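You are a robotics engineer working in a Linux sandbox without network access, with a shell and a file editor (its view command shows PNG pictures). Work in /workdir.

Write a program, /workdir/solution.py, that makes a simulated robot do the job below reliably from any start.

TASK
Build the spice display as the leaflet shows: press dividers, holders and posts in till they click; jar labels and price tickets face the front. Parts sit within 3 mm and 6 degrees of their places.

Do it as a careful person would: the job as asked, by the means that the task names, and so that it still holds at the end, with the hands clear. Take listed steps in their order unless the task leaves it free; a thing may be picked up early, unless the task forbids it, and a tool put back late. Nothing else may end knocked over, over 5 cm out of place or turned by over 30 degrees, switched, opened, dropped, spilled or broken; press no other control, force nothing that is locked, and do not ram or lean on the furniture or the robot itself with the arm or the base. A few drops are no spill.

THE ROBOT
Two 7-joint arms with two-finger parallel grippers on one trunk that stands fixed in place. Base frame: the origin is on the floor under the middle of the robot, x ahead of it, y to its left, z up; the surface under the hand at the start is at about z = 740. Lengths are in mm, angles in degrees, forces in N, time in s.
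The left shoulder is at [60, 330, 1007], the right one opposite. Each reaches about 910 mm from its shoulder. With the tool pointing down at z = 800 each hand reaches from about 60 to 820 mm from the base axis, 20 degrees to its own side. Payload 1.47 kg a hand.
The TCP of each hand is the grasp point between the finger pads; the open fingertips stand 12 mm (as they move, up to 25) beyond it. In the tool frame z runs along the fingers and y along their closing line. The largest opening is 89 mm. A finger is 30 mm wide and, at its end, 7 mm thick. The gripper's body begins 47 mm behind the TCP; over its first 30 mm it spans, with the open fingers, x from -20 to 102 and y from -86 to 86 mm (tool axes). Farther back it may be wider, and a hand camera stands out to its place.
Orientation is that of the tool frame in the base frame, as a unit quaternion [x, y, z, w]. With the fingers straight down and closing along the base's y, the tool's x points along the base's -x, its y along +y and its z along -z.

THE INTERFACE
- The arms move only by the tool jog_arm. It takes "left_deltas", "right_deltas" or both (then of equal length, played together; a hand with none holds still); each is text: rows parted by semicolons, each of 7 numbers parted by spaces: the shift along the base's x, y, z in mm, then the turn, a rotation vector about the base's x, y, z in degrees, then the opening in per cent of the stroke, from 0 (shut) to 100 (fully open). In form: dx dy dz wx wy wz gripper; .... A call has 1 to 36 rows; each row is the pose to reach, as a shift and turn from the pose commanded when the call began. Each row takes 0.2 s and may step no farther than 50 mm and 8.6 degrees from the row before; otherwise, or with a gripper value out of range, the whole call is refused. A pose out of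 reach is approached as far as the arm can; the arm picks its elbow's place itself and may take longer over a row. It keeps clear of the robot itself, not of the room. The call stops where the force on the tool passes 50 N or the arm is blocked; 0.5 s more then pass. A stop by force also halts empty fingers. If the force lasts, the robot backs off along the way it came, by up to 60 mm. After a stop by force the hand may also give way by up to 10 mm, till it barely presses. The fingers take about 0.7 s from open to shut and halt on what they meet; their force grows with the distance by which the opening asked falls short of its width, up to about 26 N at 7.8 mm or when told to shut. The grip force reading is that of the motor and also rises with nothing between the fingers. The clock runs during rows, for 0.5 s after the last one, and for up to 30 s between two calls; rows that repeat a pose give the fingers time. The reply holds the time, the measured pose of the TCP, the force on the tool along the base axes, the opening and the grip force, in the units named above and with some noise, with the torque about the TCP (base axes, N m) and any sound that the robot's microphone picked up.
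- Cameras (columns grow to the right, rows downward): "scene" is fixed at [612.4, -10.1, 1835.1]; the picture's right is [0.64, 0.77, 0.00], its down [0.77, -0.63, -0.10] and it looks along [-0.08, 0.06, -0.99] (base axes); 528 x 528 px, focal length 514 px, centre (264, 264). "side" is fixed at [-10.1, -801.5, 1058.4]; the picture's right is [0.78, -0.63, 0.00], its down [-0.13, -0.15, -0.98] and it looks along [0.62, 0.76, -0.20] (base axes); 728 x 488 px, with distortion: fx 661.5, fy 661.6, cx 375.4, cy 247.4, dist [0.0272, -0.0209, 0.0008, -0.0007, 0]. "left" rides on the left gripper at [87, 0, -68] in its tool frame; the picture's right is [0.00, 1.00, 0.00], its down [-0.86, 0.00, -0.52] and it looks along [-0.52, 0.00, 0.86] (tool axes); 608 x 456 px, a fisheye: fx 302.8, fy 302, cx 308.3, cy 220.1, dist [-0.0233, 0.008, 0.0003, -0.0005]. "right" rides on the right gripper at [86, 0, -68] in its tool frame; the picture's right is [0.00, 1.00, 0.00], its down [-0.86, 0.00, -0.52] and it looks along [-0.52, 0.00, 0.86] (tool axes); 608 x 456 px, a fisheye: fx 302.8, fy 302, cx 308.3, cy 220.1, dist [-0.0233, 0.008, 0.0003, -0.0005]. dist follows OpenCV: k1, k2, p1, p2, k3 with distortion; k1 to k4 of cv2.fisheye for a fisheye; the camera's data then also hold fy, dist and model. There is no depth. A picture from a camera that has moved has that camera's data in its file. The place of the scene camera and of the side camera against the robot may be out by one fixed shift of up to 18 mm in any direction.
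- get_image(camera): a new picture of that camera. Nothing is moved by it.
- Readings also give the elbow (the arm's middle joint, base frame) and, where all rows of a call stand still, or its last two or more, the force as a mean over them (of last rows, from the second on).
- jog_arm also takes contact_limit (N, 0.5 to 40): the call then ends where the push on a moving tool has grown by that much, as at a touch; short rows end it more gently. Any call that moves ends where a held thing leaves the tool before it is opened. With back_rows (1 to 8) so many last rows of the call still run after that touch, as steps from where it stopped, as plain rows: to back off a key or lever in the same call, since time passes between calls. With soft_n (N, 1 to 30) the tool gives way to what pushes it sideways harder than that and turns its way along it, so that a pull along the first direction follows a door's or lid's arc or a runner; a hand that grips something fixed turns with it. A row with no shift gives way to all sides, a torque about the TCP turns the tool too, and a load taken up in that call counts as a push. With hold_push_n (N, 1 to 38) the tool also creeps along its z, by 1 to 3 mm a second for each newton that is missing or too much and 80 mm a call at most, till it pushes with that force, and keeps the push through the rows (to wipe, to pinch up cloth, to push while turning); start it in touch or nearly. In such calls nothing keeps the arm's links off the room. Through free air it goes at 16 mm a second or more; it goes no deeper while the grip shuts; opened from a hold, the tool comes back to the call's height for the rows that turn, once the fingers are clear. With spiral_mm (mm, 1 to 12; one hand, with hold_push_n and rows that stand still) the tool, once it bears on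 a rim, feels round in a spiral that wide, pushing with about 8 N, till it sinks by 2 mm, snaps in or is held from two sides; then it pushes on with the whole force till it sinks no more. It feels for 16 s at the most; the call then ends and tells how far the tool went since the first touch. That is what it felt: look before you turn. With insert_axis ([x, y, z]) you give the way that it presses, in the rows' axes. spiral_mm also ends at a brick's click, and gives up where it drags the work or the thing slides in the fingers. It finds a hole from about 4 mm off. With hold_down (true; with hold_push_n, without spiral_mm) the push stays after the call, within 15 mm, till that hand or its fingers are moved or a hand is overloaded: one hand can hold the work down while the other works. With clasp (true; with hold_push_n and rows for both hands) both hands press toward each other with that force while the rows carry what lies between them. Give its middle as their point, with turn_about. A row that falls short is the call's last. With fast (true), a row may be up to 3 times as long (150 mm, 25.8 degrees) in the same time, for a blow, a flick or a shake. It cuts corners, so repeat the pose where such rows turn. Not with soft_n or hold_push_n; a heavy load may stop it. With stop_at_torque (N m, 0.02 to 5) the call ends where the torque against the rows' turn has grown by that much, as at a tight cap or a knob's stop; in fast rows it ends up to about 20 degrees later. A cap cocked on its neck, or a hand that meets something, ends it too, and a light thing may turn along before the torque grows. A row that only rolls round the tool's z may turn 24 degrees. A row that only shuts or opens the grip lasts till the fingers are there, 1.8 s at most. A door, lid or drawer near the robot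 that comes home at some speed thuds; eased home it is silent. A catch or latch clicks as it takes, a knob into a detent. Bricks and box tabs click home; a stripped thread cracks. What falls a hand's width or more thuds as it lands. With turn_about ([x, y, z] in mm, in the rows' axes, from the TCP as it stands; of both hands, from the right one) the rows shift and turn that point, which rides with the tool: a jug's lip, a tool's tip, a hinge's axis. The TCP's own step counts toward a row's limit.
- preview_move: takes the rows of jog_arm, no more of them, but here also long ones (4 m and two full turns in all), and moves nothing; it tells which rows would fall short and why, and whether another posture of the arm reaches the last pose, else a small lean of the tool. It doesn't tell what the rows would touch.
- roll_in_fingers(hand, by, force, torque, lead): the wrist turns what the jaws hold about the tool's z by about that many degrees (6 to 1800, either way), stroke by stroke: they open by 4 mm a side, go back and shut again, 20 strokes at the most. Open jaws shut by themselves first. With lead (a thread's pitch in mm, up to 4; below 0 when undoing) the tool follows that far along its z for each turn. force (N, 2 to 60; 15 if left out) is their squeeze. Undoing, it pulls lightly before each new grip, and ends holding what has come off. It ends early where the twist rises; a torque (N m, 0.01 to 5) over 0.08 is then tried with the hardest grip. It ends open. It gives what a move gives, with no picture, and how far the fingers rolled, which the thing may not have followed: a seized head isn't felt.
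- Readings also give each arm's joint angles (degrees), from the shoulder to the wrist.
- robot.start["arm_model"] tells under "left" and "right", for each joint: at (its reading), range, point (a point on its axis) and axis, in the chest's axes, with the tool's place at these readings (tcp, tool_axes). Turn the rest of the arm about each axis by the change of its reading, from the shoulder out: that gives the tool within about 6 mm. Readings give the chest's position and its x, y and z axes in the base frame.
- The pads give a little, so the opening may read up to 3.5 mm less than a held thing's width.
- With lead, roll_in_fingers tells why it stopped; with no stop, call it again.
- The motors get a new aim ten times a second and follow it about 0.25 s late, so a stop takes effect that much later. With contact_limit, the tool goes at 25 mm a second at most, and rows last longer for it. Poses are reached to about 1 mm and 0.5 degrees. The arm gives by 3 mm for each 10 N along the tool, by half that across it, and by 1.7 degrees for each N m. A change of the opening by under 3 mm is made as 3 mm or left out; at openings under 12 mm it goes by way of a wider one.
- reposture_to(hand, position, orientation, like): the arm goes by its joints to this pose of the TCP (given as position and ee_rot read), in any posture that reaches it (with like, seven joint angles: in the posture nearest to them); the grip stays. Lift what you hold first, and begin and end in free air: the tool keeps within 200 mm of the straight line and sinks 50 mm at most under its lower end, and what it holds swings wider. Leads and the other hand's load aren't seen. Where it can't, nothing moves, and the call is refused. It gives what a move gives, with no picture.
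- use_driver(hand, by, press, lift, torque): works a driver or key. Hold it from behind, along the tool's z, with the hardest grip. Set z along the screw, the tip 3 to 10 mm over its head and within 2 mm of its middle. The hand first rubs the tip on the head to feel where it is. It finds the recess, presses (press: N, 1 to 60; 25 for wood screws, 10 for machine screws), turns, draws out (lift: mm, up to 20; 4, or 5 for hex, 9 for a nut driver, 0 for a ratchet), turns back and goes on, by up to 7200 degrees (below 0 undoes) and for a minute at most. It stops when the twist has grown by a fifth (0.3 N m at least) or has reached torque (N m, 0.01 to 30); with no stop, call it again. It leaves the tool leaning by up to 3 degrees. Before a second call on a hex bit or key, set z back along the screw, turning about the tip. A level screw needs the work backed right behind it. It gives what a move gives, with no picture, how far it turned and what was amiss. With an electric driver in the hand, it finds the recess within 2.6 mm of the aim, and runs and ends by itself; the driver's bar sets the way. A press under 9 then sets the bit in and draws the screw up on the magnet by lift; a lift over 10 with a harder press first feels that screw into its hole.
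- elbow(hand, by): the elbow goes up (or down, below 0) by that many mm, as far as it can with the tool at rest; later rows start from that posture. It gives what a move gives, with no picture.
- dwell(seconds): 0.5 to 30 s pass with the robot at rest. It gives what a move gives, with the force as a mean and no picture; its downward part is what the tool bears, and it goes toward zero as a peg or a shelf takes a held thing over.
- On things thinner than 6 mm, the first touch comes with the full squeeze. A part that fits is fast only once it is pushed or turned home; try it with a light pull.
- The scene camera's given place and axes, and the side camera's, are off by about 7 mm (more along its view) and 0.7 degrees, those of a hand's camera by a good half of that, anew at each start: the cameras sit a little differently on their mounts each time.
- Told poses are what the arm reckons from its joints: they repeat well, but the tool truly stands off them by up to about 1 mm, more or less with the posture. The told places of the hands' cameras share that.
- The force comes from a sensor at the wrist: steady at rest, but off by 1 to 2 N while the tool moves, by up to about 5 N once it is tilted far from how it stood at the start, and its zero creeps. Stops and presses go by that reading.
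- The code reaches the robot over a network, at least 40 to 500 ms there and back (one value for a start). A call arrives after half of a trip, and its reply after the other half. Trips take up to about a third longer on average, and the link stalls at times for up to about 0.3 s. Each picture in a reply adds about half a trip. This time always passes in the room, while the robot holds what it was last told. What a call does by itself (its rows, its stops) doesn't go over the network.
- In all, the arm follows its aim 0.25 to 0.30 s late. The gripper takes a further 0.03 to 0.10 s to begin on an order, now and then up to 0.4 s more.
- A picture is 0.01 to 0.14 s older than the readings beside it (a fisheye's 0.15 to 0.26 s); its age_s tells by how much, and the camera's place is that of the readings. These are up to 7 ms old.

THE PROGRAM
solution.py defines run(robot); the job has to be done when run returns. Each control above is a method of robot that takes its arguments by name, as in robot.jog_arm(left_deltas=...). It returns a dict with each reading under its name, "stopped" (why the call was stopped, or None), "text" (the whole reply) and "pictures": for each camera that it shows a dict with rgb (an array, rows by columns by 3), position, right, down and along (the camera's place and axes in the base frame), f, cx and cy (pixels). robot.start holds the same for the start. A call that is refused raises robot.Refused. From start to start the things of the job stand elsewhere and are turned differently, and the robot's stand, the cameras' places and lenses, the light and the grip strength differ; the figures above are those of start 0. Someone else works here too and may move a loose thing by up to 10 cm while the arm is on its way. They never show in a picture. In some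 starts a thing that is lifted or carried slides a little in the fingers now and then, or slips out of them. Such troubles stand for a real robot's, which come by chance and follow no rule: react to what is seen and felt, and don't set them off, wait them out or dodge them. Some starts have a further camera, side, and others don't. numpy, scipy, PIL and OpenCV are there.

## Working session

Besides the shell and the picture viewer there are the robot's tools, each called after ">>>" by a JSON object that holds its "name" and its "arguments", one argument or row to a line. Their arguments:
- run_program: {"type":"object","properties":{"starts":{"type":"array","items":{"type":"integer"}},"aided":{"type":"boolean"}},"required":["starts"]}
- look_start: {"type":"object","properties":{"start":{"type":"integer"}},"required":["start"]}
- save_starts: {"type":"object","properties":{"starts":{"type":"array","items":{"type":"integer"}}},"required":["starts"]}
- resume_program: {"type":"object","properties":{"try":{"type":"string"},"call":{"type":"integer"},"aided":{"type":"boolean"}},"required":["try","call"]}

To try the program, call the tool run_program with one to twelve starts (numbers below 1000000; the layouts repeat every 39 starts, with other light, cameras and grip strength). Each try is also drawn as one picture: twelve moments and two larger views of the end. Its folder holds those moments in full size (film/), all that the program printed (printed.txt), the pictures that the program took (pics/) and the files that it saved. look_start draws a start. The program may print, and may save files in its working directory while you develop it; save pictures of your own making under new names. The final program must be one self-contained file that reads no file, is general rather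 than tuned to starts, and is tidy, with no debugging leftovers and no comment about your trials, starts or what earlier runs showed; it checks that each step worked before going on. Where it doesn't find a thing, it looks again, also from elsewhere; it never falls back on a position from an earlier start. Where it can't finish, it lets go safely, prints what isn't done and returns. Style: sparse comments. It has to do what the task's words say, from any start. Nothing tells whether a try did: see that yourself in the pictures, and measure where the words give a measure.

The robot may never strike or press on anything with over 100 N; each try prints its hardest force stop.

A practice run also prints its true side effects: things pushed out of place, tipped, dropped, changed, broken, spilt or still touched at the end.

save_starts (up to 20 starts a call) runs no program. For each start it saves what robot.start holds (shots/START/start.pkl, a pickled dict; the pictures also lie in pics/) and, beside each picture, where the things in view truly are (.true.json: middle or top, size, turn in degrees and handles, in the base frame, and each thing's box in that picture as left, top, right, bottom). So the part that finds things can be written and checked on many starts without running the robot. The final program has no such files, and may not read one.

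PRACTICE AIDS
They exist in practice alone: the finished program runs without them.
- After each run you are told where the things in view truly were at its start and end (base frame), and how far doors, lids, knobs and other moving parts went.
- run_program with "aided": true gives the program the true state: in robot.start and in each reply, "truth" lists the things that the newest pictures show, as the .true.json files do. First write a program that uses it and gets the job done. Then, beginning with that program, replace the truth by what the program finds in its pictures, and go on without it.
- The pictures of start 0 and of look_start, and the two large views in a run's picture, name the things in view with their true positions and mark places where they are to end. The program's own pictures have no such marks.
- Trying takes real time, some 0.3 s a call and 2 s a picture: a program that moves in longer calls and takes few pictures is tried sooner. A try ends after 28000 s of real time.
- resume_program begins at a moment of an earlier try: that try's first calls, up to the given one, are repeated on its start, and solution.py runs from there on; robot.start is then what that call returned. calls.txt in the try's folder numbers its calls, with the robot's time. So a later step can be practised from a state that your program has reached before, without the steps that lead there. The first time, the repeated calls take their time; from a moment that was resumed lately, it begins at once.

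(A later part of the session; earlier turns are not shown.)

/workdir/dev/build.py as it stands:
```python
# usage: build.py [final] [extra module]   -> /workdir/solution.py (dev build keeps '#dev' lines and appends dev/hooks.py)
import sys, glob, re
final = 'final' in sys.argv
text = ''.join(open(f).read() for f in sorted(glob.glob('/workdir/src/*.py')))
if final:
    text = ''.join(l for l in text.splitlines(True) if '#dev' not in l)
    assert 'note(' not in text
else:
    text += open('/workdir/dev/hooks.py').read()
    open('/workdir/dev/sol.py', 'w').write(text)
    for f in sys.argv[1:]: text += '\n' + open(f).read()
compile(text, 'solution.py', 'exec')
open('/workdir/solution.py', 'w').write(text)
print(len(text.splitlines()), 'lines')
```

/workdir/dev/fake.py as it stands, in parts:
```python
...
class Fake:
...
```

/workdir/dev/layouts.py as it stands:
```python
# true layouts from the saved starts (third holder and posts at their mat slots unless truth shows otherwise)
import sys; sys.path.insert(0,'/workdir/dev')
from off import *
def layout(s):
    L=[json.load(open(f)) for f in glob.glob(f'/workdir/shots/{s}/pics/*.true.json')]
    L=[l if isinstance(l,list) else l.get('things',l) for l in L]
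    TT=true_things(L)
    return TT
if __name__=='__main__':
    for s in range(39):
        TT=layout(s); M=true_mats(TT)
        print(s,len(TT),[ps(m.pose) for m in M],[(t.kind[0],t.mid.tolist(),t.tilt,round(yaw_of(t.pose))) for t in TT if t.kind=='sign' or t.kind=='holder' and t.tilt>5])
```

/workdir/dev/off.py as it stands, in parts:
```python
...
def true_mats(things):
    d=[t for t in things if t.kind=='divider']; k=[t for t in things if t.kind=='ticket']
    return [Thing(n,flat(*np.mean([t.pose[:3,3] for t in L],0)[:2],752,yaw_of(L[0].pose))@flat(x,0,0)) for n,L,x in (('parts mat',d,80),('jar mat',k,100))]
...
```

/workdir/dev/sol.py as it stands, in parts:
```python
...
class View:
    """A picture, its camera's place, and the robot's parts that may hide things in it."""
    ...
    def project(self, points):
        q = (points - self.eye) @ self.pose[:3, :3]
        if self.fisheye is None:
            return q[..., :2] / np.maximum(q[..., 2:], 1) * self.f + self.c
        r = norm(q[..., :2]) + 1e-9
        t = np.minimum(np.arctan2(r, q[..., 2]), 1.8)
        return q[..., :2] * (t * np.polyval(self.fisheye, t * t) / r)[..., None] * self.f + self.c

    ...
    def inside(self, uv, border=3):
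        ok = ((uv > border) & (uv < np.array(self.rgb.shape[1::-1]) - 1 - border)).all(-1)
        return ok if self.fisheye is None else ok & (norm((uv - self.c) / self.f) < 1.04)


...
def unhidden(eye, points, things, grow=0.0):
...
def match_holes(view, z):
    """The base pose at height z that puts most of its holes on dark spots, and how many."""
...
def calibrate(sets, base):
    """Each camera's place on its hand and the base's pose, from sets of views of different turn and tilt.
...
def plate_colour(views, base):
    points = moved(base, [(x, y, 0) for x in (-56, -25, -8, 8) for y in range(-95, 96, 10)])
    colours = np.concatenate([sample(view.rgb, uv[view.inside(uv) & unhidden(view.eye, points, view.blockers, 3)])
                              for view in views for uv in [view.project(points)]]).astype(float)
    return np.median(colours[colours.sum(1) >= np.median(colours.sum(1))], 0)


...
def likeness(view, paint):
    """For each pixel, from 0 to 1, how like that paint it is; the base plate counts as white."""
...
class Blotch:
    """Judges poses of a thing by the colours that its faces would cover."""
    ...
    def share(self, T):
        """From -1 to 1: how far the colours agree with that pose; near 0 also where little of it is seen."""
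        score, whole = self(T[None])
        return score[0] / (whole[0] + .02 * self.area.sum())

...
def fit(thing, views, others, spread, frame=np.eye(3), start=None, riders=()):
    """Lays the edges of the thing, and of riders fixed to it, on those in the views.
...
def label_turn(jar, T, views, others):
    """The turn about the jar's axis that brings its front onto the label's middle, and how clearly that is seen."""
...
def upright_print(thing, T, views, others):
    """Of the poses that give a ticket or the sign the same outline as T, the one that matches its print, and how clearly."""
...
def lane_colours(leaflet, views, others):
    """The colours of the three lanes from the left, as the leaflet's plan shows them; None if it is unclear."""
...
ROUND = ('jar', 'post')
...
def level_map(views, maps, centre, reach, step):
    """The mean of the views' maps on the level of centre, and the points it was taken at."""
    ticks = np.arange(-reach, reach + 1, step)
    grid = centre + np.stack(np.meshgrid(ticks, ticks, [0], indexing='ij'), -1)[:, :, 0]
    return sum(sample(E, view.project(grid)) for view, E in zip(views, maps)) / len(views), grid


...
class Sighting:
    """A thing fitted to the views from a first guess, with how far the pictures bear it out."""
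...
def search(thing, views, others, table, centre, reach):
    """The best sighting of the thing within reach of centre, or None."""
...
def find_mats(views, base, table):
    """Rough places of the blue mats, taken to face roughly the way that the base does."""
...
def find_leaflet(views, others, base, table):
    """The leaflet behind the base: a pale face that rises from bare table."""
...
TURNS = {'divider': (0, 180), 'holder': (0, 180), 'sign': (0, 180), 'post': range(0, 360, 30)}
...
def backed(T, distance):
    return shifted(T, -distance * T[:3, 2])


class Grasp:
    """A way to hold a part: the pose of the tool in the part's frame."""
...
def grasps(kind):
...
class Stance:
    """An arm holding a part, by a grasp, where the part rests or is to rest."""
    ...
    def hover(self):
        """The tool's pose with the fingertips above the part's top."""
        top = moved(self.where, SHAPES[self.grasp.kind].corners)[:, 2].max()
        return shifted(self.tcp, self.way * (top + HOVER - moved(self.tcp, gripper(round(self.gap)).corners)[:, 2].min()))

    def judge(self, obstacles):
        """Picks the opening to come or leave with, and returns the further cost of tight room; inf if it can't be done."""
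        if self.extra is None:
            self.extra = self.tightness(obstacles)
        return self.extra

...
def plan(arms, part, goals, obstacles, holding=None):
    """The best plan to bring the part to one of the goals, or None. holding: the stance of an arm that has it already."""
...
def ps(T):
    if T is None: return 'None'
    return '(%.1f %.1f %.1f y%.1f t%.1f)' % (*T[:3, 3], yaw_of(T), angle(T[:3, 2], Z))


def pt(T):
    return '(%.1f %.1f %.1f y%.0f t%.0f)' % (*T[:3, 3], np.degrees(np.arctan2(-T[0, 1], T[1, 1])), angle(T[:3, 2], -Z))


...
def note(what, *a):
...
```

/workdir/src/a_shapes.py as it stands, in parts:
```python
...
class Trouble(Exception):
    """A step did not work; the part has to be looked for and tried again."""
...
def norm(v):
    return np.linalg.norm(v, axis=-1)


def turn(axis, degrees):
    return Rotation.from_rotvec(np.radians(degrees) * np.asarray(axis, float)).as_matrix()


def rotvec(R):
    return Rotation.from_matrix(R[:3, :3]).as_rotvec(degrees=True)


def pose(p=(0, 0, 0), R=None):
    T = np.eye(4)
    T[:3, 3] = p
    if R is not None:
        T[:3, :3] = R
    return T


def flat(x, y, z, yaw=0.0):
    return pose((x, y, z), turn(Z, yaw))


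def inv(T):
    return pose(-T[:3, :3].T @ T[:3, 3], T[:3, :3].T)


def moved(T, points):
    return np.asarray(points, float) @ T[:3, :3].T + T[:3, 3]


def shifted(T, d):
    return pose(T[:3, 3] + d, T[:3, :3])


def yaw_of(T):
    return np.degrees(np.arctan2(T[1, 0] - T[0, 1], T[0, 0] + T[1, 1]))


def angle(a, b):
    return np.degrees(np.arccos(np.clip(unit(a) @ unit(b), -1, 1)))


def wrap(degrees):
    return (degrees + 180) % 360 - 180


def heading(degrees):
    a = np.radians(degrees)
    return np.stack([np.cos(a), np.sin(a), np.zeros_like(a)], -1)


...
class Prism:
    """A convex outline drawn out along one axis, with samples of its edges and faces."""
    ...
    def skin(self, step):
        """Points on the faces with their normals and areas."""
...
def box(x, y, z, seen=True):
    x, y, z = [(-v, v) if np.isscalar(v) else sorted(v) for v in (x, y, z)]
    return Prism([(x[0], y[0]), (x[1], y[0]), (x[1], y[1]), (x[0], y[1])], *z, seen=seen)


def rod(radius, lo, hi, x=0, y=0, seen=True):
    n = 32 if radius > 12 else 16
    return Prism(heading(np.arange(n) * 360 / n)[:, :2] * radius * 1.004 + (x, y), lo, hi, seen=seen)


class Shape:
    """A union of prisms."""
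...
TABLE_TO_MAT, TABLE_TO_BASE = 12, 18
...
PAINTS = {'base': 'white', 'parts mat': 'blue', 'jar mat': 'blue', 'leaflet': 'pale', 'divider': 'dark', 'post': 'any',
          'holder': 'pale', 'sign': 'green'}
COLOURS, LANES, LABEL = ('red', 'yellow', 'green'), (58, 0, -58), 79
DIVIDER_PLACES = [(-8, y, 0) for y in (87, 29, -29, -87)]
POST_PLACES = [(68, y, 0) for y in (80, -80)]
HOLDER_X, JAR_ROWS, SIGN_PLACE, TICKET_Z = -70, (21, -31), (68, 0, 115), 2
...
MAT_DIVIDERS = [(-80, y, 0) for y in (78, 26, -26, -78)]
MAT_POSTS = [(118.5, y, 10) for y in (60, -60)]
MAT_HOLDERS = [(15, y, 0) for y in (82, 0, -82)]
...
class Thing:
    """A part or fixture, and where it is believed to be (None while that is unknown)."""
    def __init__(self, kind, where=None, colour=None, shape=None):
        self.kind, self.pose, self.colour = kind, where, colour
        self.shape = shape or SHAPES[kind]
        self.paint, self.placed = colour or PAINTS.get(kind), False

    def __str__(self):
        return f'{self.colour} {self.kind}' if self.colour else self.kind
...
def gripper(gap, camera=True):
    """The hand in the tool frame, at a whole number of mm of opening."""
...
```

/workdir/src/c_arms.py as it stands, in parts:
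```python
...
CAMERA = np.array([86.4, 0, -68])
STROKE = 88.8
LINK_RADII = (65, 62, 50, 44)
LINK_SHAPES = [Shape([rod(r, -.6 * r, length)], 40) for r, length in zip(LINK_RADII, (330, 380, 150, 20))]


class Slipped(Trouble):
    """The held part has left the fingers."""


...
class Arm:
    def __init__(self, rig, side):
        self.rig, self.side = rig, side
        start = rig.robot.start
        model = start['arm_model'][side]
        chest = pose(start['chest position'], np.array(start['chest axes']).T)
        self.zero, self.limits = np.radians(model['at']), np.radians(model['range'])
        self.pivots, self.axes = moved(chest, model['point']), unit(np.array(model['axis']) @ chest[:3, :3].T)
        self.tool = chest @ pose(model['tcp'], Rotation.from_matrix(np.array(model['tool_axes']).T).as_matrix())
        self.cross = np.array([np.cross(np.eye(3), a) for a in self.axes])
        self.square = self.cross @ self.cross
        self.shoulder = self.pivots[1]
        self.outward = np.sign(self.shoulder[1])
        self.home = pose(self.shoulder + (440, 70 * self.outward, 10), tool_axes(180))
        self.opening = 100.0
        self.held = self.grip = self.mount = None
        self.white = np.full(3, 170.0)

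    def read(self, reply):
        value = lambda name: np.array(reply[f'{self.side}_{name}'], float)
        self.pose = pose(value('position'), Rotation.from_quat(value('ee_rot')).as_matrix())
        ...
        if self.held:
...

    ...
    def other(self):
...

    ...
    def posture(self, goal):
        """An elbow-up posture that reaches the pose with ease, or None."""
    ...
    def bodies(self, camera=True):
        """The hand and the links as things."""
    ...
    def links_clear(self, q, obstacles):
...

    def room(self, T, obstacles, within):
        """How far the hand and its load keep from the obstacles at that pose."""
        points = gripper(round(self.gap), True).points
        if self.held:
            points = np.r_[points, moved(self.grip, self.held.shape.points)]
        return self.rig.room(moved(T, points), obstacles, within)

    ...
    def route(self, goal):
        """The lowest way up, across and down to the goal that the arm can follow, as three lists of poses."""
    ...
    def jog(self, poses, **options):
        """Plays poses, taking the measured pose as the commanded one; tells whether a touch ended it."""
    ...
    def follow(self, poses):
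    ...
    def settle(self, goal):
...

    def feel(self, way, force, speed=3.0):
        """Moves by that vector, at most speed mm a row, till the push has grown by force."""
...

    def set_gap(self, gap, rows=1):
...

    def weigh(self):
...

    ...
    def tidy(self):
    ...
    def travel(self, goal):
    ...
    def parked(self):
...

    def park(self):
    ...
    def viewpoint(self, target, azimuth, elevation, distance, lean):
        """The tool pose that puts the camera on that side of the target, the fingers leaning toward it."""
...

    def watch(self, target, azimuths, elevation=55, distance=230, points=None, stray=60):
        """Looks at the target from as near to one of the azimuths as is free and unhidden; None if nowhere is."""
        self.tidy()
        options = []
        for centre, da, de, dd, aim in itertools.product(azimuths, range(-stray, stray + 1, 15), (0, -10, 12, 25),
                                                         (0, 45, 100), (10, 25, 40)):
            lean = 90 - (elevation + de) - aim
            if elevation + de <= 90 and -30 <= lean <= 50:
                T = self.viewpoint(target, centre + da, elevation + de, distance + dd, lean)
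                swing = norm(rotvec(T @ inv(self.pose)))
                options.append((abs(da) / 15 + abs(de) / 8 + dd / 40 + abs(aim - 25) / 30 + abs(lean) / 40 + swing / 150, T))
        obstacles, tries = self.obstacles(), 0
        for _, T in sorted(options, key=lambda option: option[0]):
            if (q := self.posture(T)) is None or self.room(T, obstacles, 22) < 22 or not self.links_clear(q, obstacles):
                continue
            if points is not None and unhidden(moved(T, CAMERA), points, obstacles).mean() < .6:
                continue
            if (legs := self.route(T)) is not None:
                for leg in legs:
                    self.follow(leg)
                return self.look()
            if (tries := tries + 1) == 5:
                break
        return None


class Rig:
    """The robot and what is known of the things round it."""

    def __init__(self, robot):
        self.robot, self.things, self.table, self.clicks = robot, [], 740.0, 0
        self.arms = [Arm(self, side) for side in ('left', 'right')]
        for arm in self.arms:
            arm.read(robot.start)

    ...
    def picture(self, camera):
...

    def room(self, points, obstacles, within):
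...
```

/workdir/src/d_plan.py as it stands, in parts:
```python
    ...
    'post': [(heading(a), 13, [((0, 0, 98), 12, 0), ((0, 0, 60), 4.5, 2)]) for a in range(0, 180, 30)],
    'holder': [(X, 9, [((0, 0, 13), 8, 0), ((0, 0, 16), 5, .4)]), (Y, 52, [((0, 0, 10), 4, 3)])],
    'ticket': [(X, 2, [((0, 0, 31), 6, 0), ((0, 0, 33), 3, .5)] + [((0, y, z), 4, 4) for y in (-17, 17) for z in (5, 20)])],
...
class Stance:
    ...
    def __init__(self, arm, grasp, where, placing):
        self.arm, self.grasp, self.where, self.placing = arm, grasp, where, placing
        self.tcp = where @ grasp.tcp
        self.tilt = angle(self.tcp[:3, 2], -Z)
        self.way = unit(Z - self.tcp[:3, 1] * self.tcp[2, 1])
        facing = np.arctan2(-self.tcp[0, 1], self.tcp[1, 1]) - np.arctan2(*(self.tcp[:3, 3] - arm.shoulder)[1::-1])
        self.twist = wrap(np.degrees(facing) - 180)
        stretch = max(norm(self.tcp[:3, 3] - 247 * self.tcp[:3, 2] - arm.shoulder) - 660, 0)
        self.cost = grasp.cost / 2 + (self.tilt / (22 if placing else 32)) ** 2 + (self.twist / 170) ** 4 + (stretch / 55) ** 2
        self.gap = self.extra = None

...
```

```bash
cd /workdir && python3 - <<'E'
s=open('src/c_arms.py').read()
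s=s.replace("""        self.opening = 100.0
""","""        self.column = Thing('column', pose(self.shoulder), shape=COLUMN)
        self.opening = 100.0
""")
s=s.replace("""

class Slipped""","""COLUMN = Shape([rod(75, -270, 75)], 40)


class Slipped""",1).replace("150, 20))]\n\nCOLUMN","150, 20))]\nCOLUMN")
s=s.replace("return self.rig.room(moved(T, points), obstacles, within)","return self.rig.room(moved(T, points), obstacles + [self.column, self.other.column], within)")
i=s.index("    def watch("); j=s.index("class Rig")
s=s[:i]+'''    def watch(self, target, azimuths, elevation=55, distance=230, points=None, stray=60, fresh=False):
        """Looks at the target from as near to one of the azimuths as is free and unhidden; None if nowhere is."""
        def misfit(T):
            eye = moved(T, CAMERA) - target
            off = min(abs(wrap(np.degrees(np.arctan2(eye[1], eye[0])) - a)) for a in azimuths) * (elevation < 85)
            return (off / 15 + 9 * (off > stray + 1) + abs(90 - angle(eye, Z) - elevation) / 8 + abs(norm(eye) - distance) / 40
                    + (angle(-eye, T[:3, :3] @ (-.42, 0, .91)) / 20) ** 2)

        self.tidy()
        options = [] if fresh else [(misfit(self.pose) - 1.2, self.pose)]
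        for centre, da, de, dd, aim in itertools.product(azimuths, range(-stray, stray + 1, 15), (0, -10, 12, 25),
                                                         (0, 45, 100), (10, 25, 40)):
            lean = 90 - (elevation + de) - aim
            if elevation + de <= 90 and -30 <= lean <= 50:
                T = self.viewpoint(target, centre + da, elevation + de, distance + dd, lean)
                options.append((misfit(T) + abs(da) / 60 + abs(lean) / 40 + norm(rotvec(T @ inv(self.pose))) / 150, T))
        obstacles, tries = self.obstacles(), 0
        solid = [t for t in obstacles if t.kind != 'zone']
        for cost, T in sorted(options, key=lambda option: option[0]):
            if cost > 14 or points is not None and unhidden(moved(T, CAMERA), points, solid).mean() < .6:
                continue
            if T is self.pose:
                return self.look()
            if self.room(T, obstacles, 22) < 22 or (q := self.posture(T)) is None or not self.links_clear(q, obstacles):
                continue
            if (legs := self.route(T)) is not None:
                for leg in legs:
                    self.follow(leg)
                return self.look()
            if (tries := tries + 1) == 5:
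                break
        return None


'''+s[j:]
open('src/c_arms.py','w').write(s)
s=open('src/a_shapes.py').read()
s=s.replace("""        self.paint, self.placed = colour or PAINTS.get(kind), False
""","""        self.paint, self.placed = colour or PAINTS.get(kind), False
        self.last, self.views = None, []
""")
open('src/a_shapes.py','w').write(s)
E
cat > src/e_look.py <<'E'


# ---------------------------------------------------------------- keeping track of things

ZONE = Shape([box((-200, 170), 480, (-18, 140)), Prism([(0, 120), (0, 400), (330, 400), (330, 250)], -400, 400, axis=1)], 50)
MAT_SLOTS = {'divider': MAT_DIVIDERS, 'post': MAT_POSTS, 'holder': MAT_HOLDERS}
SURE = {'post': .7, 'ticket': .9, 'jar': .88}


class Scene(Rig):
    """Finds the things on the table and keeps their poses up to date."""

    def __init__(self, robot):
        super().__init__(robot)
        self.base = self.lanes = None
        self.mats = {}
        self.parts = [Thing('jar', colour=c) for c in COLOURS for _ in JAR_ROWS] + [Thing('sign')]
        self.parts += [Thing(kind) for kind, slots in MAT_SLOTS.items() for _ in slots] + [Thing('ticket', colour=c) for c in COLOURS]
        self.things += self.parts

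    def known(self, but=None):
        return [t for t in self.things if t.pose is not None and t is not but and t.kind != 'zone']

    def nearest_arms(self, point):
        return sorted((arm for arm in self.arms if not arm.held), key=lambda arm: norm(arm.shoulder - point))

    def overview(self):
        view = View(self.picture('scene'))
        view.blockers = [body for arm in self.arms for body in arm.bodies()]
        note('look', self, view)  #dev
        return view

    def find_base(self):
        """A view that shows the base's holes, and the base's rough pose."""
        for arm in self.arms:
            arm.park()
        looks = [self.overview] + [functools.partial(arm.watch, np.array([x, y * arm.outward, self.table]), [180], 70, 400)
                                   for x, y in ((550, 0), (700, 100), (450, 250)) for arm in self.arms]
        for look in looks:
            if view := look():
                count, T = match_holes(view, self.table + TABLE_TO_BASE)
                if count > 8:
                    return view, T
        raise Trouble('the base was not found')

    def survey(self):
        first, T = self.find_base()
        self.base, zone = Thing('base', T), Thing('zone', pose(T[:3, 3]), shape=ZONE)
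        self.things += [self.base, zone]
        first.white = plate_colour([first], T)
        rough = sorted(find_mats([first], self.base, self.table), key=lambda M: -M[1, 3])
        if len(rough) < 2:
            rough = [T @ flat(-20, y, TABLE_TO_MAT - TABLE_TO_BASE) for y in (300, -300)]
        plate, sides = [], []
        for arm, M in zip(self.arms, rough):
            own = np.degrees(np.arctan2(*(arm.shoulder - T[:3, 3])[1::-1]))
            plate.append([view for aim, azimuth, elevation, distance in (
                ((0, 0, 0), own, 45, 290), ((-30, 40, 0), own - 80, 70, 250), ((0, -50, 0), own, 88, 230),
                ((-30, -40, 0), own + 80, 70, 250), ((-20, 50, 0), 180, 55, 250))
                if (view := arm.watch(moved(T, aim), [azimuth], elevation, distance, stray=30, fresh=True))])
            sides.append([view for aim, azimuth, elevation, distance in (
                ((30, 0, 0), -90 * arm.outward, 65, 270), ((0, 0, 0), 180, 45, 300), ((0, 0, 0), 180, 75, 330),
                ((40, 60 * arm.outward, 0), 90 * arm.outward, 65, 270))
                if (view := arm.watch(moved(M, aim), [azimuth], elevation, distance, fresh=True))])
            arm.park()
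        self.base.pose, mounts, counts = calibrate(plate, T)
        if min(counts) < 3:
            raise Trouble('the hand cameras did not see the base well enough')
        self.table = self.base.pose[2, 3] - TABLE_TO_BASE
        for arm, mount, near, far in zip(self.arms, mounts, plate, sides):
            arm.mount, arm.white = mount, plate_colour(near, self.base.pose)
            for view in near + far:
                view.pose, view.white, view.maps = view.anchor @ mount, arm.white, {}
        first.pose = shifted(first.pose, (self.base.pose - T)[:3, 3])
        self.lay_out(first, sum(plate, []), sides)
        self.things.remove(zone)

    def lay_out(self, first, plate, sides):
        """Finds the mats, the leaflet and the parts in the survey's views."""
        mats = find_mats([first] + sum(sides, []), self.base, self.table)
        if len(mats) < 2:
            raise Trouble('the two mats were not found')
        views = {id(M): max(sides, key=lambda side: -norm(side[0].eye - M[:3, 3])) for M in mats}
        warmth = lambda M: sum(level_map(seen := views[id(M)], [likeness(v, c) for v in seen], M[:3, 3] + 84 * Z, 130, 5)[0].sum()
                               for c in ('red', 'yellow'))
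        for kind, M in zip(('parts mat', 'jar mat'), sorted(mats, key=warmth)):
            mat = self.mats[kind] = Thing(kind, M)
            mat.views = views[id(M)]
            mat.pose = fit(mat, mat.views, self.known(), (6, 6, 0, 0, 0, 2))[0]
            self.things.append(mat)
        leaflet, met = find_leaflet([first] + plate[::2], self.known(), self.base, self.table)
        self.things.append(leaflet)
        self.lanes = lane_colours(leaflet, plate, self.known(leaflet))
        for azimuth, arm in itertools.product((0, 25), self.arms):
            if not self.lanes and (view := arm.watch(moved(leaflet.pose, (20, -105, 40)), [yaw_of(leaflet.pose) + 180 + azimuth], 40, 280)):
                leaflet.pose = find_leaflet([first, view], self.known(leaflet), self.base, self.table)[0].pose
                self.lanes = lane_colours(leaflet, [view], self.known(leaflet))
        if not self.lanes:
            raise Trouble("the leaflet's plan could not be read")
        slots = {kind: list(places) for kind, places in MAT_SLOTS.items()}
        for part in self.parts:
            mat = self.mats['jar mat' if part.colour else 'parts mat']
            part.last, others = mat.pose[:3, 3], self.known()
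            while part.pose is None and slots.get(part.kind):
                seen = Sighting(Blotch(part, mat.views, others), others, mat.pose @ pose(slots[part.kind].pop(0)), (1, 1, .3, .3, .3, 1))
                part.pose = seen.pose if seen.worth > .5 else None
            if part.pose is None:
                self.spot(part, mat.views, part.last, 320)
        for part in self.parts:
            if part.pose is None:
                self.hunt(part)
        note('layout', *[f'\n{t} {ps(t.pose)}' for t in self.things])  #dev

    def spot(self, part, views, centre, reach):
        found = search(part, views, self.known(part), self.table, centre, reach)
        if found and found.worth > SURE.get(part.kind, .85):
            part.pose, part.views = found.pose, list(views)
            self.read_print(part)
            note('found', part, part.pose, found.worth)  #dev
            return True
        return False

    def hunt(self, part):
        """Looks for a lost part from several sides, near where it last was and then farther off."""
        part.pose, views = None, []
        places = [part.last] + [t.pose[:3, 3] + (0, y, 0) for t in (*self.mats.values(), self.base) for y in (110, -110)]
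        for centre in sorted(places, key=lambda place: norm(place - part.last)):
            centre = np.r_[centre[:2], self.table + 20]
            for azimuth, elevation in ((180, 80), (90, 55), (-90, 55), (180, 45)):
                for arm in self.nearest_arms(centre):
                    if view := arm.watch(centre, [azimuth], elevation, 280, fresh=True):
                        views = views[-2:] + [view]
                        break
                if len(views) > 1 and self.spot(part, views, centre, 220):
                    return
        raise Trouble(f'the {part} was not found')

    def read_print(self, part):
        """Turns the part's pose to match its label or print, and tells whether that is beyond doubt."""
        others = self.known(part)
        if part.kind == 'jar':
            degrees, margin = label_turn(part, part.pose, part.views, others)
            part.pose = part.pose @ flat(0, 0, 0, degrees)
        elif part.kind in ('ticket', 'sign'):
            part.pose, margin = upright_print(part, part.pose, part.views, others)
        else:
            return True
        note('print', part, part.pose, margin)  #dev
        return margin > 2.5

    def study(self, part):
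        """Takes further looks till the part's label or print is beyond doubt."""
        for i in range(4):
            if self.read_print(part):
                return
            sides = (LABEL, -LABEL) if part.kind == 'jar' else (0,) if i % 2 == 0 else (180,)
            normals = heading(180 + np.array(sides)) @ part.pose[:3, :3].T
            for normal, arm in itertools.product(normals[::(-1) ** i], self.nearest_arms(part.centre)[:1]):
                points = part.centre + 26 * normal + np.linspace(-12, 0, 4)[:, None] * part.pose[:3, 2]
                azimuth, lying = np.degrees(np.arctan2(normal[1], normal[0])), abs(part.pose[2, 2]) < .7
                if view := arm.watch(part.centre, [azimuth], 75 if lying else 42, 200, None if lying else points, 90 if lying else 45, True):
                    if not self.confirm(part, view):
                        self.hunt(part)
                    break

    def confirm(self, part, view):
        """Corrects a resting part's pose by a new view, or finds where it has been moved; tells whether it was found."""
        others, before = self.known(part), part.centre
        seen = Sighting(Blotch(part, [view], others), others, part.pose, (2, 2, .3, .3, .3, 2.5))
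        part.last = before
        if seen.worth > SURE.get(part.kind, .85) - .15 and norm(moved(seen.pose, part.shape.centre) - before) < 4:
            part.pose, part.views = seen.pose, part.views + [view]
            return True
        return self.spot(part, [view], before, 130)

    def review(self, views, but=None):
        """Looks again for the loose parts that these views do not show where they were."""
        for part in self.parts:
            if part.pose is None or part is but or part.placed or any(part is arm.held for arm in self.arms):
                continue
            near = [view for view in views if norm(view.eye - part.centre) < 330 and view.inside(view.project(part.centre), 25)]
            if near and part.kind != 'post' and Blotch(part, near, self.known(part)).share(part.pose) < -.1:
                note('gone', part, part.pose)  #dev
                part.last = part.centre
                self.spot(part, near, part.last, 130)

    def anchor(self, view):
        """Shifts the view's camera so that the base and what is fixed in it fall where the picture shows them."""
        riders = [t for t in self.parts if t.placed and t.kind in ('divider', 'post')]
        T, met, length = fit(self.base, [view], self.known(self.base), (1.5, 1.5, 1.5, 0, 0, 0), riders=riders)
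        if met > .45 and length > 100:
            view.pose = shifted(view.pose, (self.base.pose - T)[:3, 3])
        return view
E
cat > src/f_job.py <<'E'


# ---------------------------------------------------------------- the job

# How far above its seat a part first meets what takes it.
ENTRY = {'divider': 8, 'post': 10, 'holder': 8, 'ticket': 18, 'jar': 40, 'sign': 18}
PRESSED = ('divider', 'post', 'holder')


def offset(part, goal):
    """How far the part's lower end is from where the goal has it, and by how many degrees it is turned."""
    foot = part.shape.corners[part.shape.corners[:, 2] <= 0]
    if part.kind in ROUND:
        foot = np.array([[0, 0, part.shape.lo[2]]])
    degrees = angle(part.pose[:3, 2], goal[:3, 2]) if part.kind == 'post' else norm(rotvec(part.pose @ inv(goal)))
    return norm(moved(part.pose, foot) - moved(goal, foot)).max(), degrees


class Job(Scene):
    def steps(self):
        """The leaflet's steps, each as (kind, colour, place on the base)."""
        lanes = list(zip(self.lanes, LANES))
        outer_first = [lanes[0], lanes[2], lanes[1]]
        return ([('divider', None, p) for p in DIVIDER_PLACES] + [('post', None, p) for p in POST_PLACES]
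                + [('holder', None, (HOLDER_X, y, 0)) for y in LANES]
                + [('ticket', colour, (HOLDER_X, y, TICKET_Z)) for colour, y in lanes]
                + [('jar', colour, (x, y, 0)) for x in JAR_ROWS for colour, y in outer_first] + [('sign', None, SIGN_PLACE)])

    def plan_for(self, part, goals, without=None):
        holder = next((arm for arm in self.arms if arm.held is part), None)
        holding = None
        if holder:
            holding = Stance(holder, Grasp(part.kind, inv(holder.grip), holder.width), part.pose, False)
            holding.cost = holding.extra = 0.0
            holding.grasp.possible = True
        return plan(self.arms, part, goals, [t for t in self.known(part) if t is not without], holding)

    def install(self, kind, colour, place):
        part, reason = None, ''
        for _ in range(8):
            goal = self.base.pose @ pose(place)
            try:
                part = part or self.choose(kind, colour, goal)
                arm, stance = self.fetch(part, [goal])
                self.seat(arm, stance)
                self.inspect(part, stance.where, arm)
                return
            except Trouble as trouble:
                reason = str(trouble)
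                note('TROUBLE', reason)  #dev
                self.recover(isinstance(trouble, Slipped))
        raise Trouble(reason)

    def choose(self, kind, colour, goal):
        """Of the parts that would do, the easiest."""
        spare = [t for t in self.parts if (t.kind, t.colour) == (kind, colour) and not t.placed]
        costs = [p.cost if t.pose is not None and (p := self.plan_for(t, [goal])) else 99 for t in spare]
        return spare[int(np.argmin(costs))]

    def fetch(self, part, goals):
        """Brings the part into a hand that can set it down at one of the goals; returns the arm and its stance there."""
        for _ in range(8):
            if part.pose is None:
                self.hunt(part)
            if not any(arm.held is part for arm in self.arms):
                self.study(part)
            way = self.plan_for(part, goals)
            if way is None:
                self.make_way(part, goals)
                continue
            note('plan', part, part.pose, way.cost, way.pick.arm.side, pt(way.pick.tcp), way.pick.gap, way.place.arm.side, pt(way.place.tcp), way.place.gap)  #dev
            if way.pick.arm.held is part or self.pick(part, way.pick):
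                if way.meet is not None:
                    self.hand_over(part, way)
                return way.place.arm, way.place
        raise Trouble(f'the {part} could not be taken up')

    def pick(self, part, stance):
        """Takes the part up, unless a last look shows that it has moved."""
        arm, grasp = stance.arm, stance.grasp
        arm.set_gap(stance.gap)
        arm.travel(stance.hover())
        view = arm.look()
        if not self.confirm(part, view):
            part.pose = None
            return False
        self.review([view], part)
        options = [Stance(arm, grasp, part.pose @ flat(0, 0, 0, yaw), False) for yaw in TURNS.get(part.kind, (0,))]
        now = min(options, key=lambda s: norm(rotvec(s.tcp @ inv(stance.tcp))))
        if (norm((now.tcp - stance.tcp)[:3, 3]) > 6 or norm(rotvec(now.tcp @ inv(stance.tcp))) > 16
                or now.judge(self.known(part)) == np.inf):
            return False
        arm.set_gap(now.gap)
        arm.settle(now.hover())
        self.grasp(arm, part, now.tcp, grasp)
        if arm.feel(now.way * max(12, 36 * (part.kind == 'post')), 25, 5):
            self.let_go(arm, now.gap, now.way)
            raise Trouble(f'the {part} would not come up')
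        return True

    def grasp(self, arm, part, tcp, grasp):
        start, opening = arm.pose, arm.opening
        touched = arm.feel((tcp - start)[:3, 3], 7, 5) and norm((tcp - arm.pose)[:3, 3]) > 3
        if not touched:
            arm.set_gap(0, 3)
        if touched or not max(grasp.width - 4.5, .6) < arm.gap < grasp.width + 2.5:
            missed = f'the fingers did not close on the {part} ({arm.gap:.1f} mm)'
            arm.set_gap(opening * STROKE / 100, 2)
            arm.line(start)
            if part is not arm.other.held:
                part.last, part.pose = part.centre, None
            raise Trouble(missed)
        arm.held, arm.grip, arm.width = part, inv(arm.pose) @ tcp @ inv(grasp.tcp), grasp.width
        part.placed, part.views = False, []

    def let_go(self, arm, gap, way):
        """Opens and draws back till the fingertips are clear of the part."""
        part, arm.held = arm.held, None
        arm.set_gap(gap, 3)
        reach = (moved(part.pose, part.shape.corners) @ way).max() - (moved(arm.pose, gripper(round(gap)).corners) @ way).min()
        arm.line(shifted(arm.pose, way * min(reach + 25, 75)), 12)

    def hand_over(self, part, way):
        giver, taker, grasp = way.pick.arm, way.place.arm, way.place.grasp
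        if not taker.parked():
            taker.park()
        giver.travel(way.meet @ inv(giver.grip))
        taker.set_gap(grasp.width + 16)
        taker.travel(backed(part.pose @ grasp.tcp, 55))
        self.measure(giver, [giver.look(), taker.look()], 1)
        taker.settle(backed(part.pose @ grasp.tcp, 45))
        self.grasp(taker, part, part.pose @ grasp.tcp, grasp)
        self.let_go(giver, giver.width + 16, -giver.pose[:3, 2])
        giver.park()

    def measure(self, arm, views, doubt):
        """Finds how the part sits in the fingers."""
        part = arm.held
        spread = np.array([3, 1, 4, 1.5, 4, 2]) * doubt
        T, met, length = fit(part, views, self.known(part), spread, arm.pose[:3, :3])
        if met > .4 and length > 40:
            part.pose = T
            if part.kind == 'jar':
                degrees, margin = label_turn(part, T, views, self.known(part))
                note('label', degrees, margin)  #dev
                part.pose = T @ flat(0, 0, 0, degrees * (margin > 1.5))
            arm.grip = inv(arm.pose) @ part.pose
        return met > .4 and length > 40

    def observe(self, arm, part, goal, points=None):
        """The other hand's view of the goal, across the line on which the fingers close if it can be had."""
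        line = arm.pose[:3, 1]
        azimuth = np.degrees(np.arctan2(line[1], line[0]))
        azimuths = [azimuth, azimuth + 180]
        if part.kind == 'jar':
            azimuths = yaw_of(goal) + np.array([125, -125])
        return arm.other.watch(moved(goal, (0, 0, 30)), azimuths, 38, 220 + 80 * (part.kind == 'sign'), points, 75)

    def align(self, arm, goal):
        """Brings the held part just over its goal, as both hands' cameras see it."""
        part = arm.held
        for i in range(4):
            over = shifted(goal, (ENTRY[part.kind] + (6 if i else 14)) * Z)
            if i == 0 and norm((over - part.pose)[:2, 3]) > 10:
                arm.travel(over @ inv(arm.grip))
            arm.settle(over @ inv(arm.grip))
            low = part.shape.skin[part.shape.skin[:, 2] < 25]
            views = [view for view in (self.observe(arm, part, goal, moved(part.pose, low[::9, :3] * (0, 0, 1) - 3 * Z)), arm.look()) if view]
            seen = self.measure(arm, [self.anchor(view) for view in views], .5 if i else 1)
            distance, degrees = offset(part, over)
            note('align', i, part.pose, distance, degrees, seen, len(views))  #dev
            if arm.gap < arm.width - 5:
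                raise Slipped(f'the {part} slipped out')
            if distance < 2 and degrees < 2:
                break
        arm.settle(shifted(goal, (ENTRY[part.kind] + 3) * Z) @ inv(arm.grip))

    def seat(self, arm, stance):
        part, goal = arm.held, stance.where
        for attempt in range(4):
            self.align(arm, goal)
            free = arm.weigh()
            home = self.press(arm, goal, attempt) if part.kind in PRESSED else self.lower(arm, goal, free)
            self.relax(arm, free)
            note('seat', part, home, part.pose, goal)  #dev
            if home:
                self.let_go(arm, stance.gap, Z)
                return
            arm.line(shifted(arm.pose, (goal[2, 3] + ENTRY[part.kind] + 10 - part.pose[2, 3]) * Z), 8)
        raise Trouble(f'the {part} would not go in')

    def press(self, arm, goal, attempt):
        """Pushes the part in till it clicks."""
        clicks = self.clicks
        if attempt % 2:
            arm.jog([arm.pose] * 3, hold_push_n=26, spiral_mm=3, insert_axis=[0, 0, -1])
        else:
            arm.feel((goal[2, 3] - arm.held.pose[2, 3] - 20) * Z, 22 + 4 * attempt, 1.5)
        return self.clicks > clicks

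    def lower(self, arm, goal, free):
        """Sets the part down gently; tells whether it came to rest at the goal's height."""
        height = lambda: arm.held.pose[2, 3] - goal[2, 3]
        touched = arm.feel((2 - height()) * Z, 4, 3)
        while not touched and height() > -5:
            touched = arm.feel(-1.2 * Z, 4, .6) or arm.force[2] - free[2] > 2.5
        return height() < 3.5

    def relax(self, arm, free):
        for _ in range(4):
            push = arm.weigh() - free
            if norm(push - 1.5 * Z) < 3:
                break
            arm.jog([shifted(arm.pose, (push - 1.5 * Z) * (.12, .12, .3))] * 2)

    def inspect(self, part, goal, arm):
        """Checks by sight that the part is where it belongs."""
        views = [self.anchor(view) for view in (self.observe(arm, part, goal), arm.look()) if view]
        others = self.known(part)
        seen = Sighting(Blotch(part, views, others), others, goal, (1.5, 1.5, 1, 1.5, 1.5, 2))
        part.pose, part.views = seen.pose, views
        self.read_print(part)
        distance, degrees = offset(part, goal)
        note('inspect', part, part.pose, distance, degrees, seen.worth)  #dev
        part.pose, part.placed = goal, True

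    def make_way(self, part, goals):
        raise Trouble(f'no way to grip the {part}')

    def recover(self, dropped):
        for arm in self.arms:
            if arm.held and dropped:
                part = arm.held
                part.last = part.centre
                self.let_go(arm, arm.width + 16, Z)
                part.pose = None


def run(robot):
    job = Job(robot)
    try:
        job.survey()
        for step in job.steps():
            job.install(*step)
    except Trouble as trouble:
        print('Not finished:', trouble)
    for arm in job.arms:
        arm.park()
E
sed -i 's/self.held = self.grip = self.mount = None/self.held = self.grip = self.width = self.mount = None/' src/c_arms.py
python3 dev/build.py; cat > dev/t_plan.py <<'E'
# offline: plan all 19 steps on the true layouts
from layouts import *
def world(s):
    job=Job(Fake(s)); TT=layout(s); M=true_mats(TT)
    B=flat(round((M[0].pose[0,3]+2)/50)*50+18,round((M[0].pose[1,3]-10)/50)*50+310,758)
    job.base=Thing('base',B); job.mats={m.kind:m for m in M}; job.things+=[job.base,*M,Thing('leaflet',B@flat(165,0,-18,8*(-1)**s))]; job.lanes=list(COLOURS)
    for t in TT:
        p=next(p for p in job.parts if (p.kind,p.colour)==(t.kind,t.colour) and p.pose is None)
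        R=turn(Z,yaw_of(t.pose))
        if t.tilt>45: R=R@turn(Y,90)
        p.pose=pose(t.mid-R@p.shape.centre,R) if t.tilt>45 else t.pose
    P=[p for p in job.parts if p.kind=='post']
    for p,x in zip(P,MAT_POSTS): p.pose=M[0].pose@pose(x)
    for p in job.parts:
        if p.pose is None: p.pose=M[0].pose@flat(75,-160,-6,37*s)@pose(R=turn(Y,90))
    return job
if __name__=='__main__':
  for s in map(int,sys.argv[1:]):
    job=world(s); out=[]; t0=time.time()
    for kind,c,place in job.steps():
        goal=job.base.pose@pose(place); part=job.choose(kind,c,goal); w=job.plan_for(part,[goal])
        out.append(kind[0]+('NONE' if w is None else '%.1f%s%.0f/%.0f'%(w.cost,w.pick.arm.side[0].upper()+(w.place.arm.side[0].upper() if w.meet is not None else ''),w.pick.tilt,w.place.tilt)))
        part.pose,part.placed=goal,True
    print(s,job.base.pose[:2,3].astype(int),' '.join(out),'%.0fs'%(time.time()-t0),flush=True)
E
cd dev && python3 t_plan.py 13 2 9 21 26 33
```

```text
1861 lines
13 [618  60] d0.2L0/0 d0.5R0/0 d0.1R0/0 d0.1R0/0 p2.8R30/30 p0.7R15/15 h1.4R0/0 h1.5R0/0 hNONE t0.2L0/0 t0.4L0/0 t0.3L0/0 j0.0L0/0 j0.3L0/0 j0.0L0/0 j0.3L0/0 j0.3L0/0 j2.0L0/0 s3.2R30/30 9s
2 [668 -40] d0.8R15/15 d0.3R0/0 d0.1R0/0 d0.1R0/0 p2.8R30/30 p0.8R15/15 h6.4RL0/0 h6.6RL0/0 hNONE t0.1L0/0 t0.3L0/0 t0.5L0/0 j0.7L15/15 j1.3L15/15 j0.8L15/15 j0.3L0/0 j0.9L15/15 jNONE s6.7R45/45 22s
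9 [618 160] d0.2L0/0 d0.2L0/0 d0.2L0/0 d0.3R0/0 p2.8L30/30 p1.0R15/15 h1.6L0/0 h1.8R0/0 h6.8RL0/0 t0.2L0/0 t0.4L0/0 t0.4L0/0 j0.0L0/0 j0.2L0/0 j0.0L0/0 j0.3L0/0 j0.3L0/0 jNONE s3.0L15/15 19s
21 [568 110] d0.2L0/0 d0.2L0/0 d0.1R0/0 d0.1R0/0 p2.8R30/30 p0.3R0/0 h0.2R0/0 h0.2R0/0 hNONE t0.2L0/0 t0.5L0/0 t0.4L0/0 j0.1L0/0 j0.1L0/0 j0.0L0/0 j0.3L0/0 j0.2L0/0 j2.0L0/0 s6.8RL0/15 9s
26 [468 -90] d0.2R0/0 d0.2R0/0 d0.2R0/0 d0.2R0/0 p0.0R0/0 p0.0R0/0 h0.3R0/0 h0.3R0/0 hNONE t0.0L0/0 t0.2R0/0 t0.1L0/0 j0.0L0/0 j0.3R0/0 j0.0L0/0 j0.3L0/0 j1.1L0/0 j2.0L0/0 s0.2R0/0 10s
33 [618  60] d0.2L0/0 d0.5R0/0 d0.1R0/0 d0.1R0/0 p2.8R30/30 p0.7R15/15 h0.2R0/0 hNONE hNONE t0.2L0/0 t0.4L0/0 t0.3L0/0 j0.0L0/0 j0.2L0/0 j0.0L0/0 j0.3L0/0 j0.3L0/0 j2.0L0/0 s7.9RL0/30 10s
```

```bash
cd /workdir/dev && cat > /tmp/a.py <<'E'
import sys; sys.path.insert(0,'/workdir/dev')
from t_plan import *
job=world(13); H=[p for p in job.parts if p.kind=='holder']; print([ps(h.pose) for h in H])
for kind,c,place in job.steps()[:8]:
    goal=job.base.pose@pose(place); part=job.choose(kind,c,goal); part.pose,part.placed=goal,True
part=[h for h in H if not h.placed][0]; O=job.known(part); goal=job.base.pose@pose((-70,-58,0)); L,R=job.arms
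picks=[Stance(R,g,part.pose,False) for g in grasps('holder') if part.pose[2,:3]@g.tcp[:3,2]<-.48 and abs(part.pose[2,:3]@g.tcp[:3,1])<.5]
print([(round(s.tilt),s.grasp.width,round(s.twist),s.grasp.possible,round(s.spare(s.tcp,s.grasp.width+1,O),1),round(s.judge(O),1)) for s in picks])
job=world(9)
for kind,c,place in job.steps()[:17]:
    goal=job.base.pose@pose(place); part=job.choose(kind,c,goal); part.pose,part.placed=goal,True
part=[h for h in job.parts if h.kind=='jar' and not h.placed][0]; O=job.known(part); goal=job.base.pose@pose((-31,0,0)); L,R=job.arms
S=[Stance(L,g,goal,True) for g in grasps('jar') if g.tcp[2,2]<-.8 and abs(g.tcp[1,1])>.99]
print([(round(s.tilt),s.grasp.cost,round(s.twist),s.grasp.possible,round(s.spare(s.tcp,s.grasp.width+1,O),1),round(s.judge(O),1),round(Stance(L,s.grasp,part.pose,False).judge(O),1)) for s in S if s.grasp.cost==1], ps(part.pose))
E
python3 /tmp/a.py
```

```text
['(613.0 -158.0 752.0 y0.0 t0.0)', '(613.0 -240.0 752.0 y0.0 t0.0)', '(673.0 -400.0 746.0 y121.0 t90.0)']
[(60, 52, -52, np.True_, -1.0, inf), (60, 52, 128, np.True_, -1.0, inf), (45, 52, -52, np.True_, -1.0, inf), (45, 52, 128, np.True_, -1.0, inf), (30, 52, -53, np.True_, -1.0, inf), (30, 52, 127, np.True_, -1.0, inf), (15, 52, -53, np.True_, -1.0, inf), (15, 52, 127, np.True_, -1.0, inf), (0, 52, -53, np.True_, -1.0, inf), (0, 52, 127, np.True_, -1.0, inf), (15, 52, -54, np.True_, -1.0, inf), (15, 52, 126, np.True_, -1.0, inf), (30, 52, -54, np.True_, -1.0, inf), (30, 52, 126, np.True_, -1.0, inf), (45, 52, -54, np.True_, -1.0, inf), (45, 52, 126, np.True_, -1.0, inf), (60, 52, -54, np.True_, -1.0, inf), (60, 52, 126, np.True_, -1.0, inf)]
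[(0, 1, -162, np.True_, np.float64(0.6), inf, 0.0), (0, 1, 18, np.True_, np.float64(0.6), np.float64(0.9), inf), (15, 1, -162, np.True_, np.float64(-0.8), inf, 0.0), (15, 1, 18, np.True_, np.float64(-0.8), inf, inf), (30, 1, -162, np.True_, np.float64(-1.6), inf, inf), (30, 1, 18, np.True_, np.float64(-1.6), inf, inf), (30, 1, -162, np.True_, np.float64(-1.6), inf, inf), (30, 1, 18, np.True_, np.float64(-1.6), inf, inf), (15, 1, -162, np.True_, np.float64(-0.8), inf, inf), (15, 1, 18, np.True_, np.float64(-0.8), inf, inf)] (717.0 383.0 752.0 y-179.0 t0.0)
```

```bash
cd /workdir && python3 - <<'E'
s=open('src/d_plan.py').read()
s=s.replace("(Y, 52, [((0, 0, 10), 4, 3)])],","\n               (Y, 52, [((0, 0, z), 4, 3 + abs(z - 10) / 6) for z in (10, 17, 3, 24, -4)])],").replace(".4)]), \n",".4)]),\n")
s=s.replace("""        self.cost = grasp.cost / 2 + (self.tilt / (22 if placing else 32)) ** 2 + (self.twist / 170) ** 4 + (stretch / 55) ** 2
""","""        self.cost = (grasp.cost / 2 + (self.tilt / (22 if placing else 32)) ** 2 + (self.twist / 170) ** 4 + (stretch / 55) ** 2
                     + (not placing) * max(-arm.outward * self.tcp[1, 3], 0) / 100)
""")
open('src/d_plan.py','w').write(s)
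E
python3 dev/build.py
```

```text
1863 lines
```

>>> {"name": "run_program", "arguments": {
  "starts": [13],
  "aided": true
}}

```text
start 13: the program ran to its end; ended at 852 s after 451 calls; force stops 0; side effects: divider is still touched; picture: runs/010_start13/film.png
truly, at the start (base frame, mm): header sign middle [664.0, -240.0, 779.0], turned -90.0 degrees; red price ticket middle [498.0, 280.0, 770.0], turned -90.0 degrees; chilli flake jar middle [698.0, 360.0, 794.0], turned -76.0 degrees; chilli flake jar middle [598.0, 440.0, 794.0], turned -112.0 degrees; yellow price ticket middle [498.0, 440.0, 770.0], turned -90.0 degrees; five spice jar middle [698.0, 280.0, 794.0], turned -82.0 degrees; five spice jar middle [598.0, 360.0, 794.0], turned -65.0 degrees; green price ticket middle [498.0, 360.0, 770.0], turned -90.0 degrees; green pepper jar middle [698.0, 440.0, 794.0], turned -100.0 degrees; green pepper jar middle [598.0, 280.0, 794.0], turned -107.0 degrees; lane divider middle [518.0, -162.0, 768.0], turned -90.0 degrees; lane divider middle [518.0, -214.0, 768.0], turned -90.0 degrees; lane divider middle [518.0, -266.0, 768.0], turned -90.0 degrees; lane divider middle [518.0, -318.0, 768.0], turned -90.0 degrees; ticket holder middle [613.0, -158.0, 758.0], turned -90.0 degrees; ticket holder middle [613.0, -240.0, 758.0], turned -90.0 degrees
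truly, at the end (base frame, mm): header sign middle [664.0, -240.0, 779.0], turned -90.0 degrees; red price ticket middle [498.0, 280.0, 770.0], turned -90.0 degrees; chilli flake jar middle [698.0, 360.0, 794.0], turned -76.0 degrees; chilli flake jar middle [598.0, 440.0, 794.0], turned -112.0 degrees; yellow price ticket middle [498.0, 440.0, 770.0], turned -90.0 degrees; five spice jar middle [698.0, 280.0, 794.0], turned -82.0 degrees; five spice jar middle [598.0, 360.0, 794.0], turned -65.0 degrees; green price ticket middle [498.0, 360.0, 770.0], turned -90.0 degrees; green pepper jar middle [698.0, 440.0, 794.0], turned -100.0 degrees; green pepper jar middle [598.0, 280.0, 794.0], turned -107.0 degrees; lane divider middle [499.0, -400.0, 999.0], turned -90.0 degrees; lane divider middle [518.0, -213.0, 768.0], turned -90.0 degrees; lane divider middle [518.0, -265.0, 768.0], turned -90.0 degrees; lane divider middle [518.0, -317.0, 768.0], turned -90.0 degrees; ticket holder middle [613.0, -158.0, 758.0], turned -90.0 degrees; ticket holder middle [613.0, -240.0, 758.0], turned -90.0 degrees
Not finished: no way to grip the divider
```

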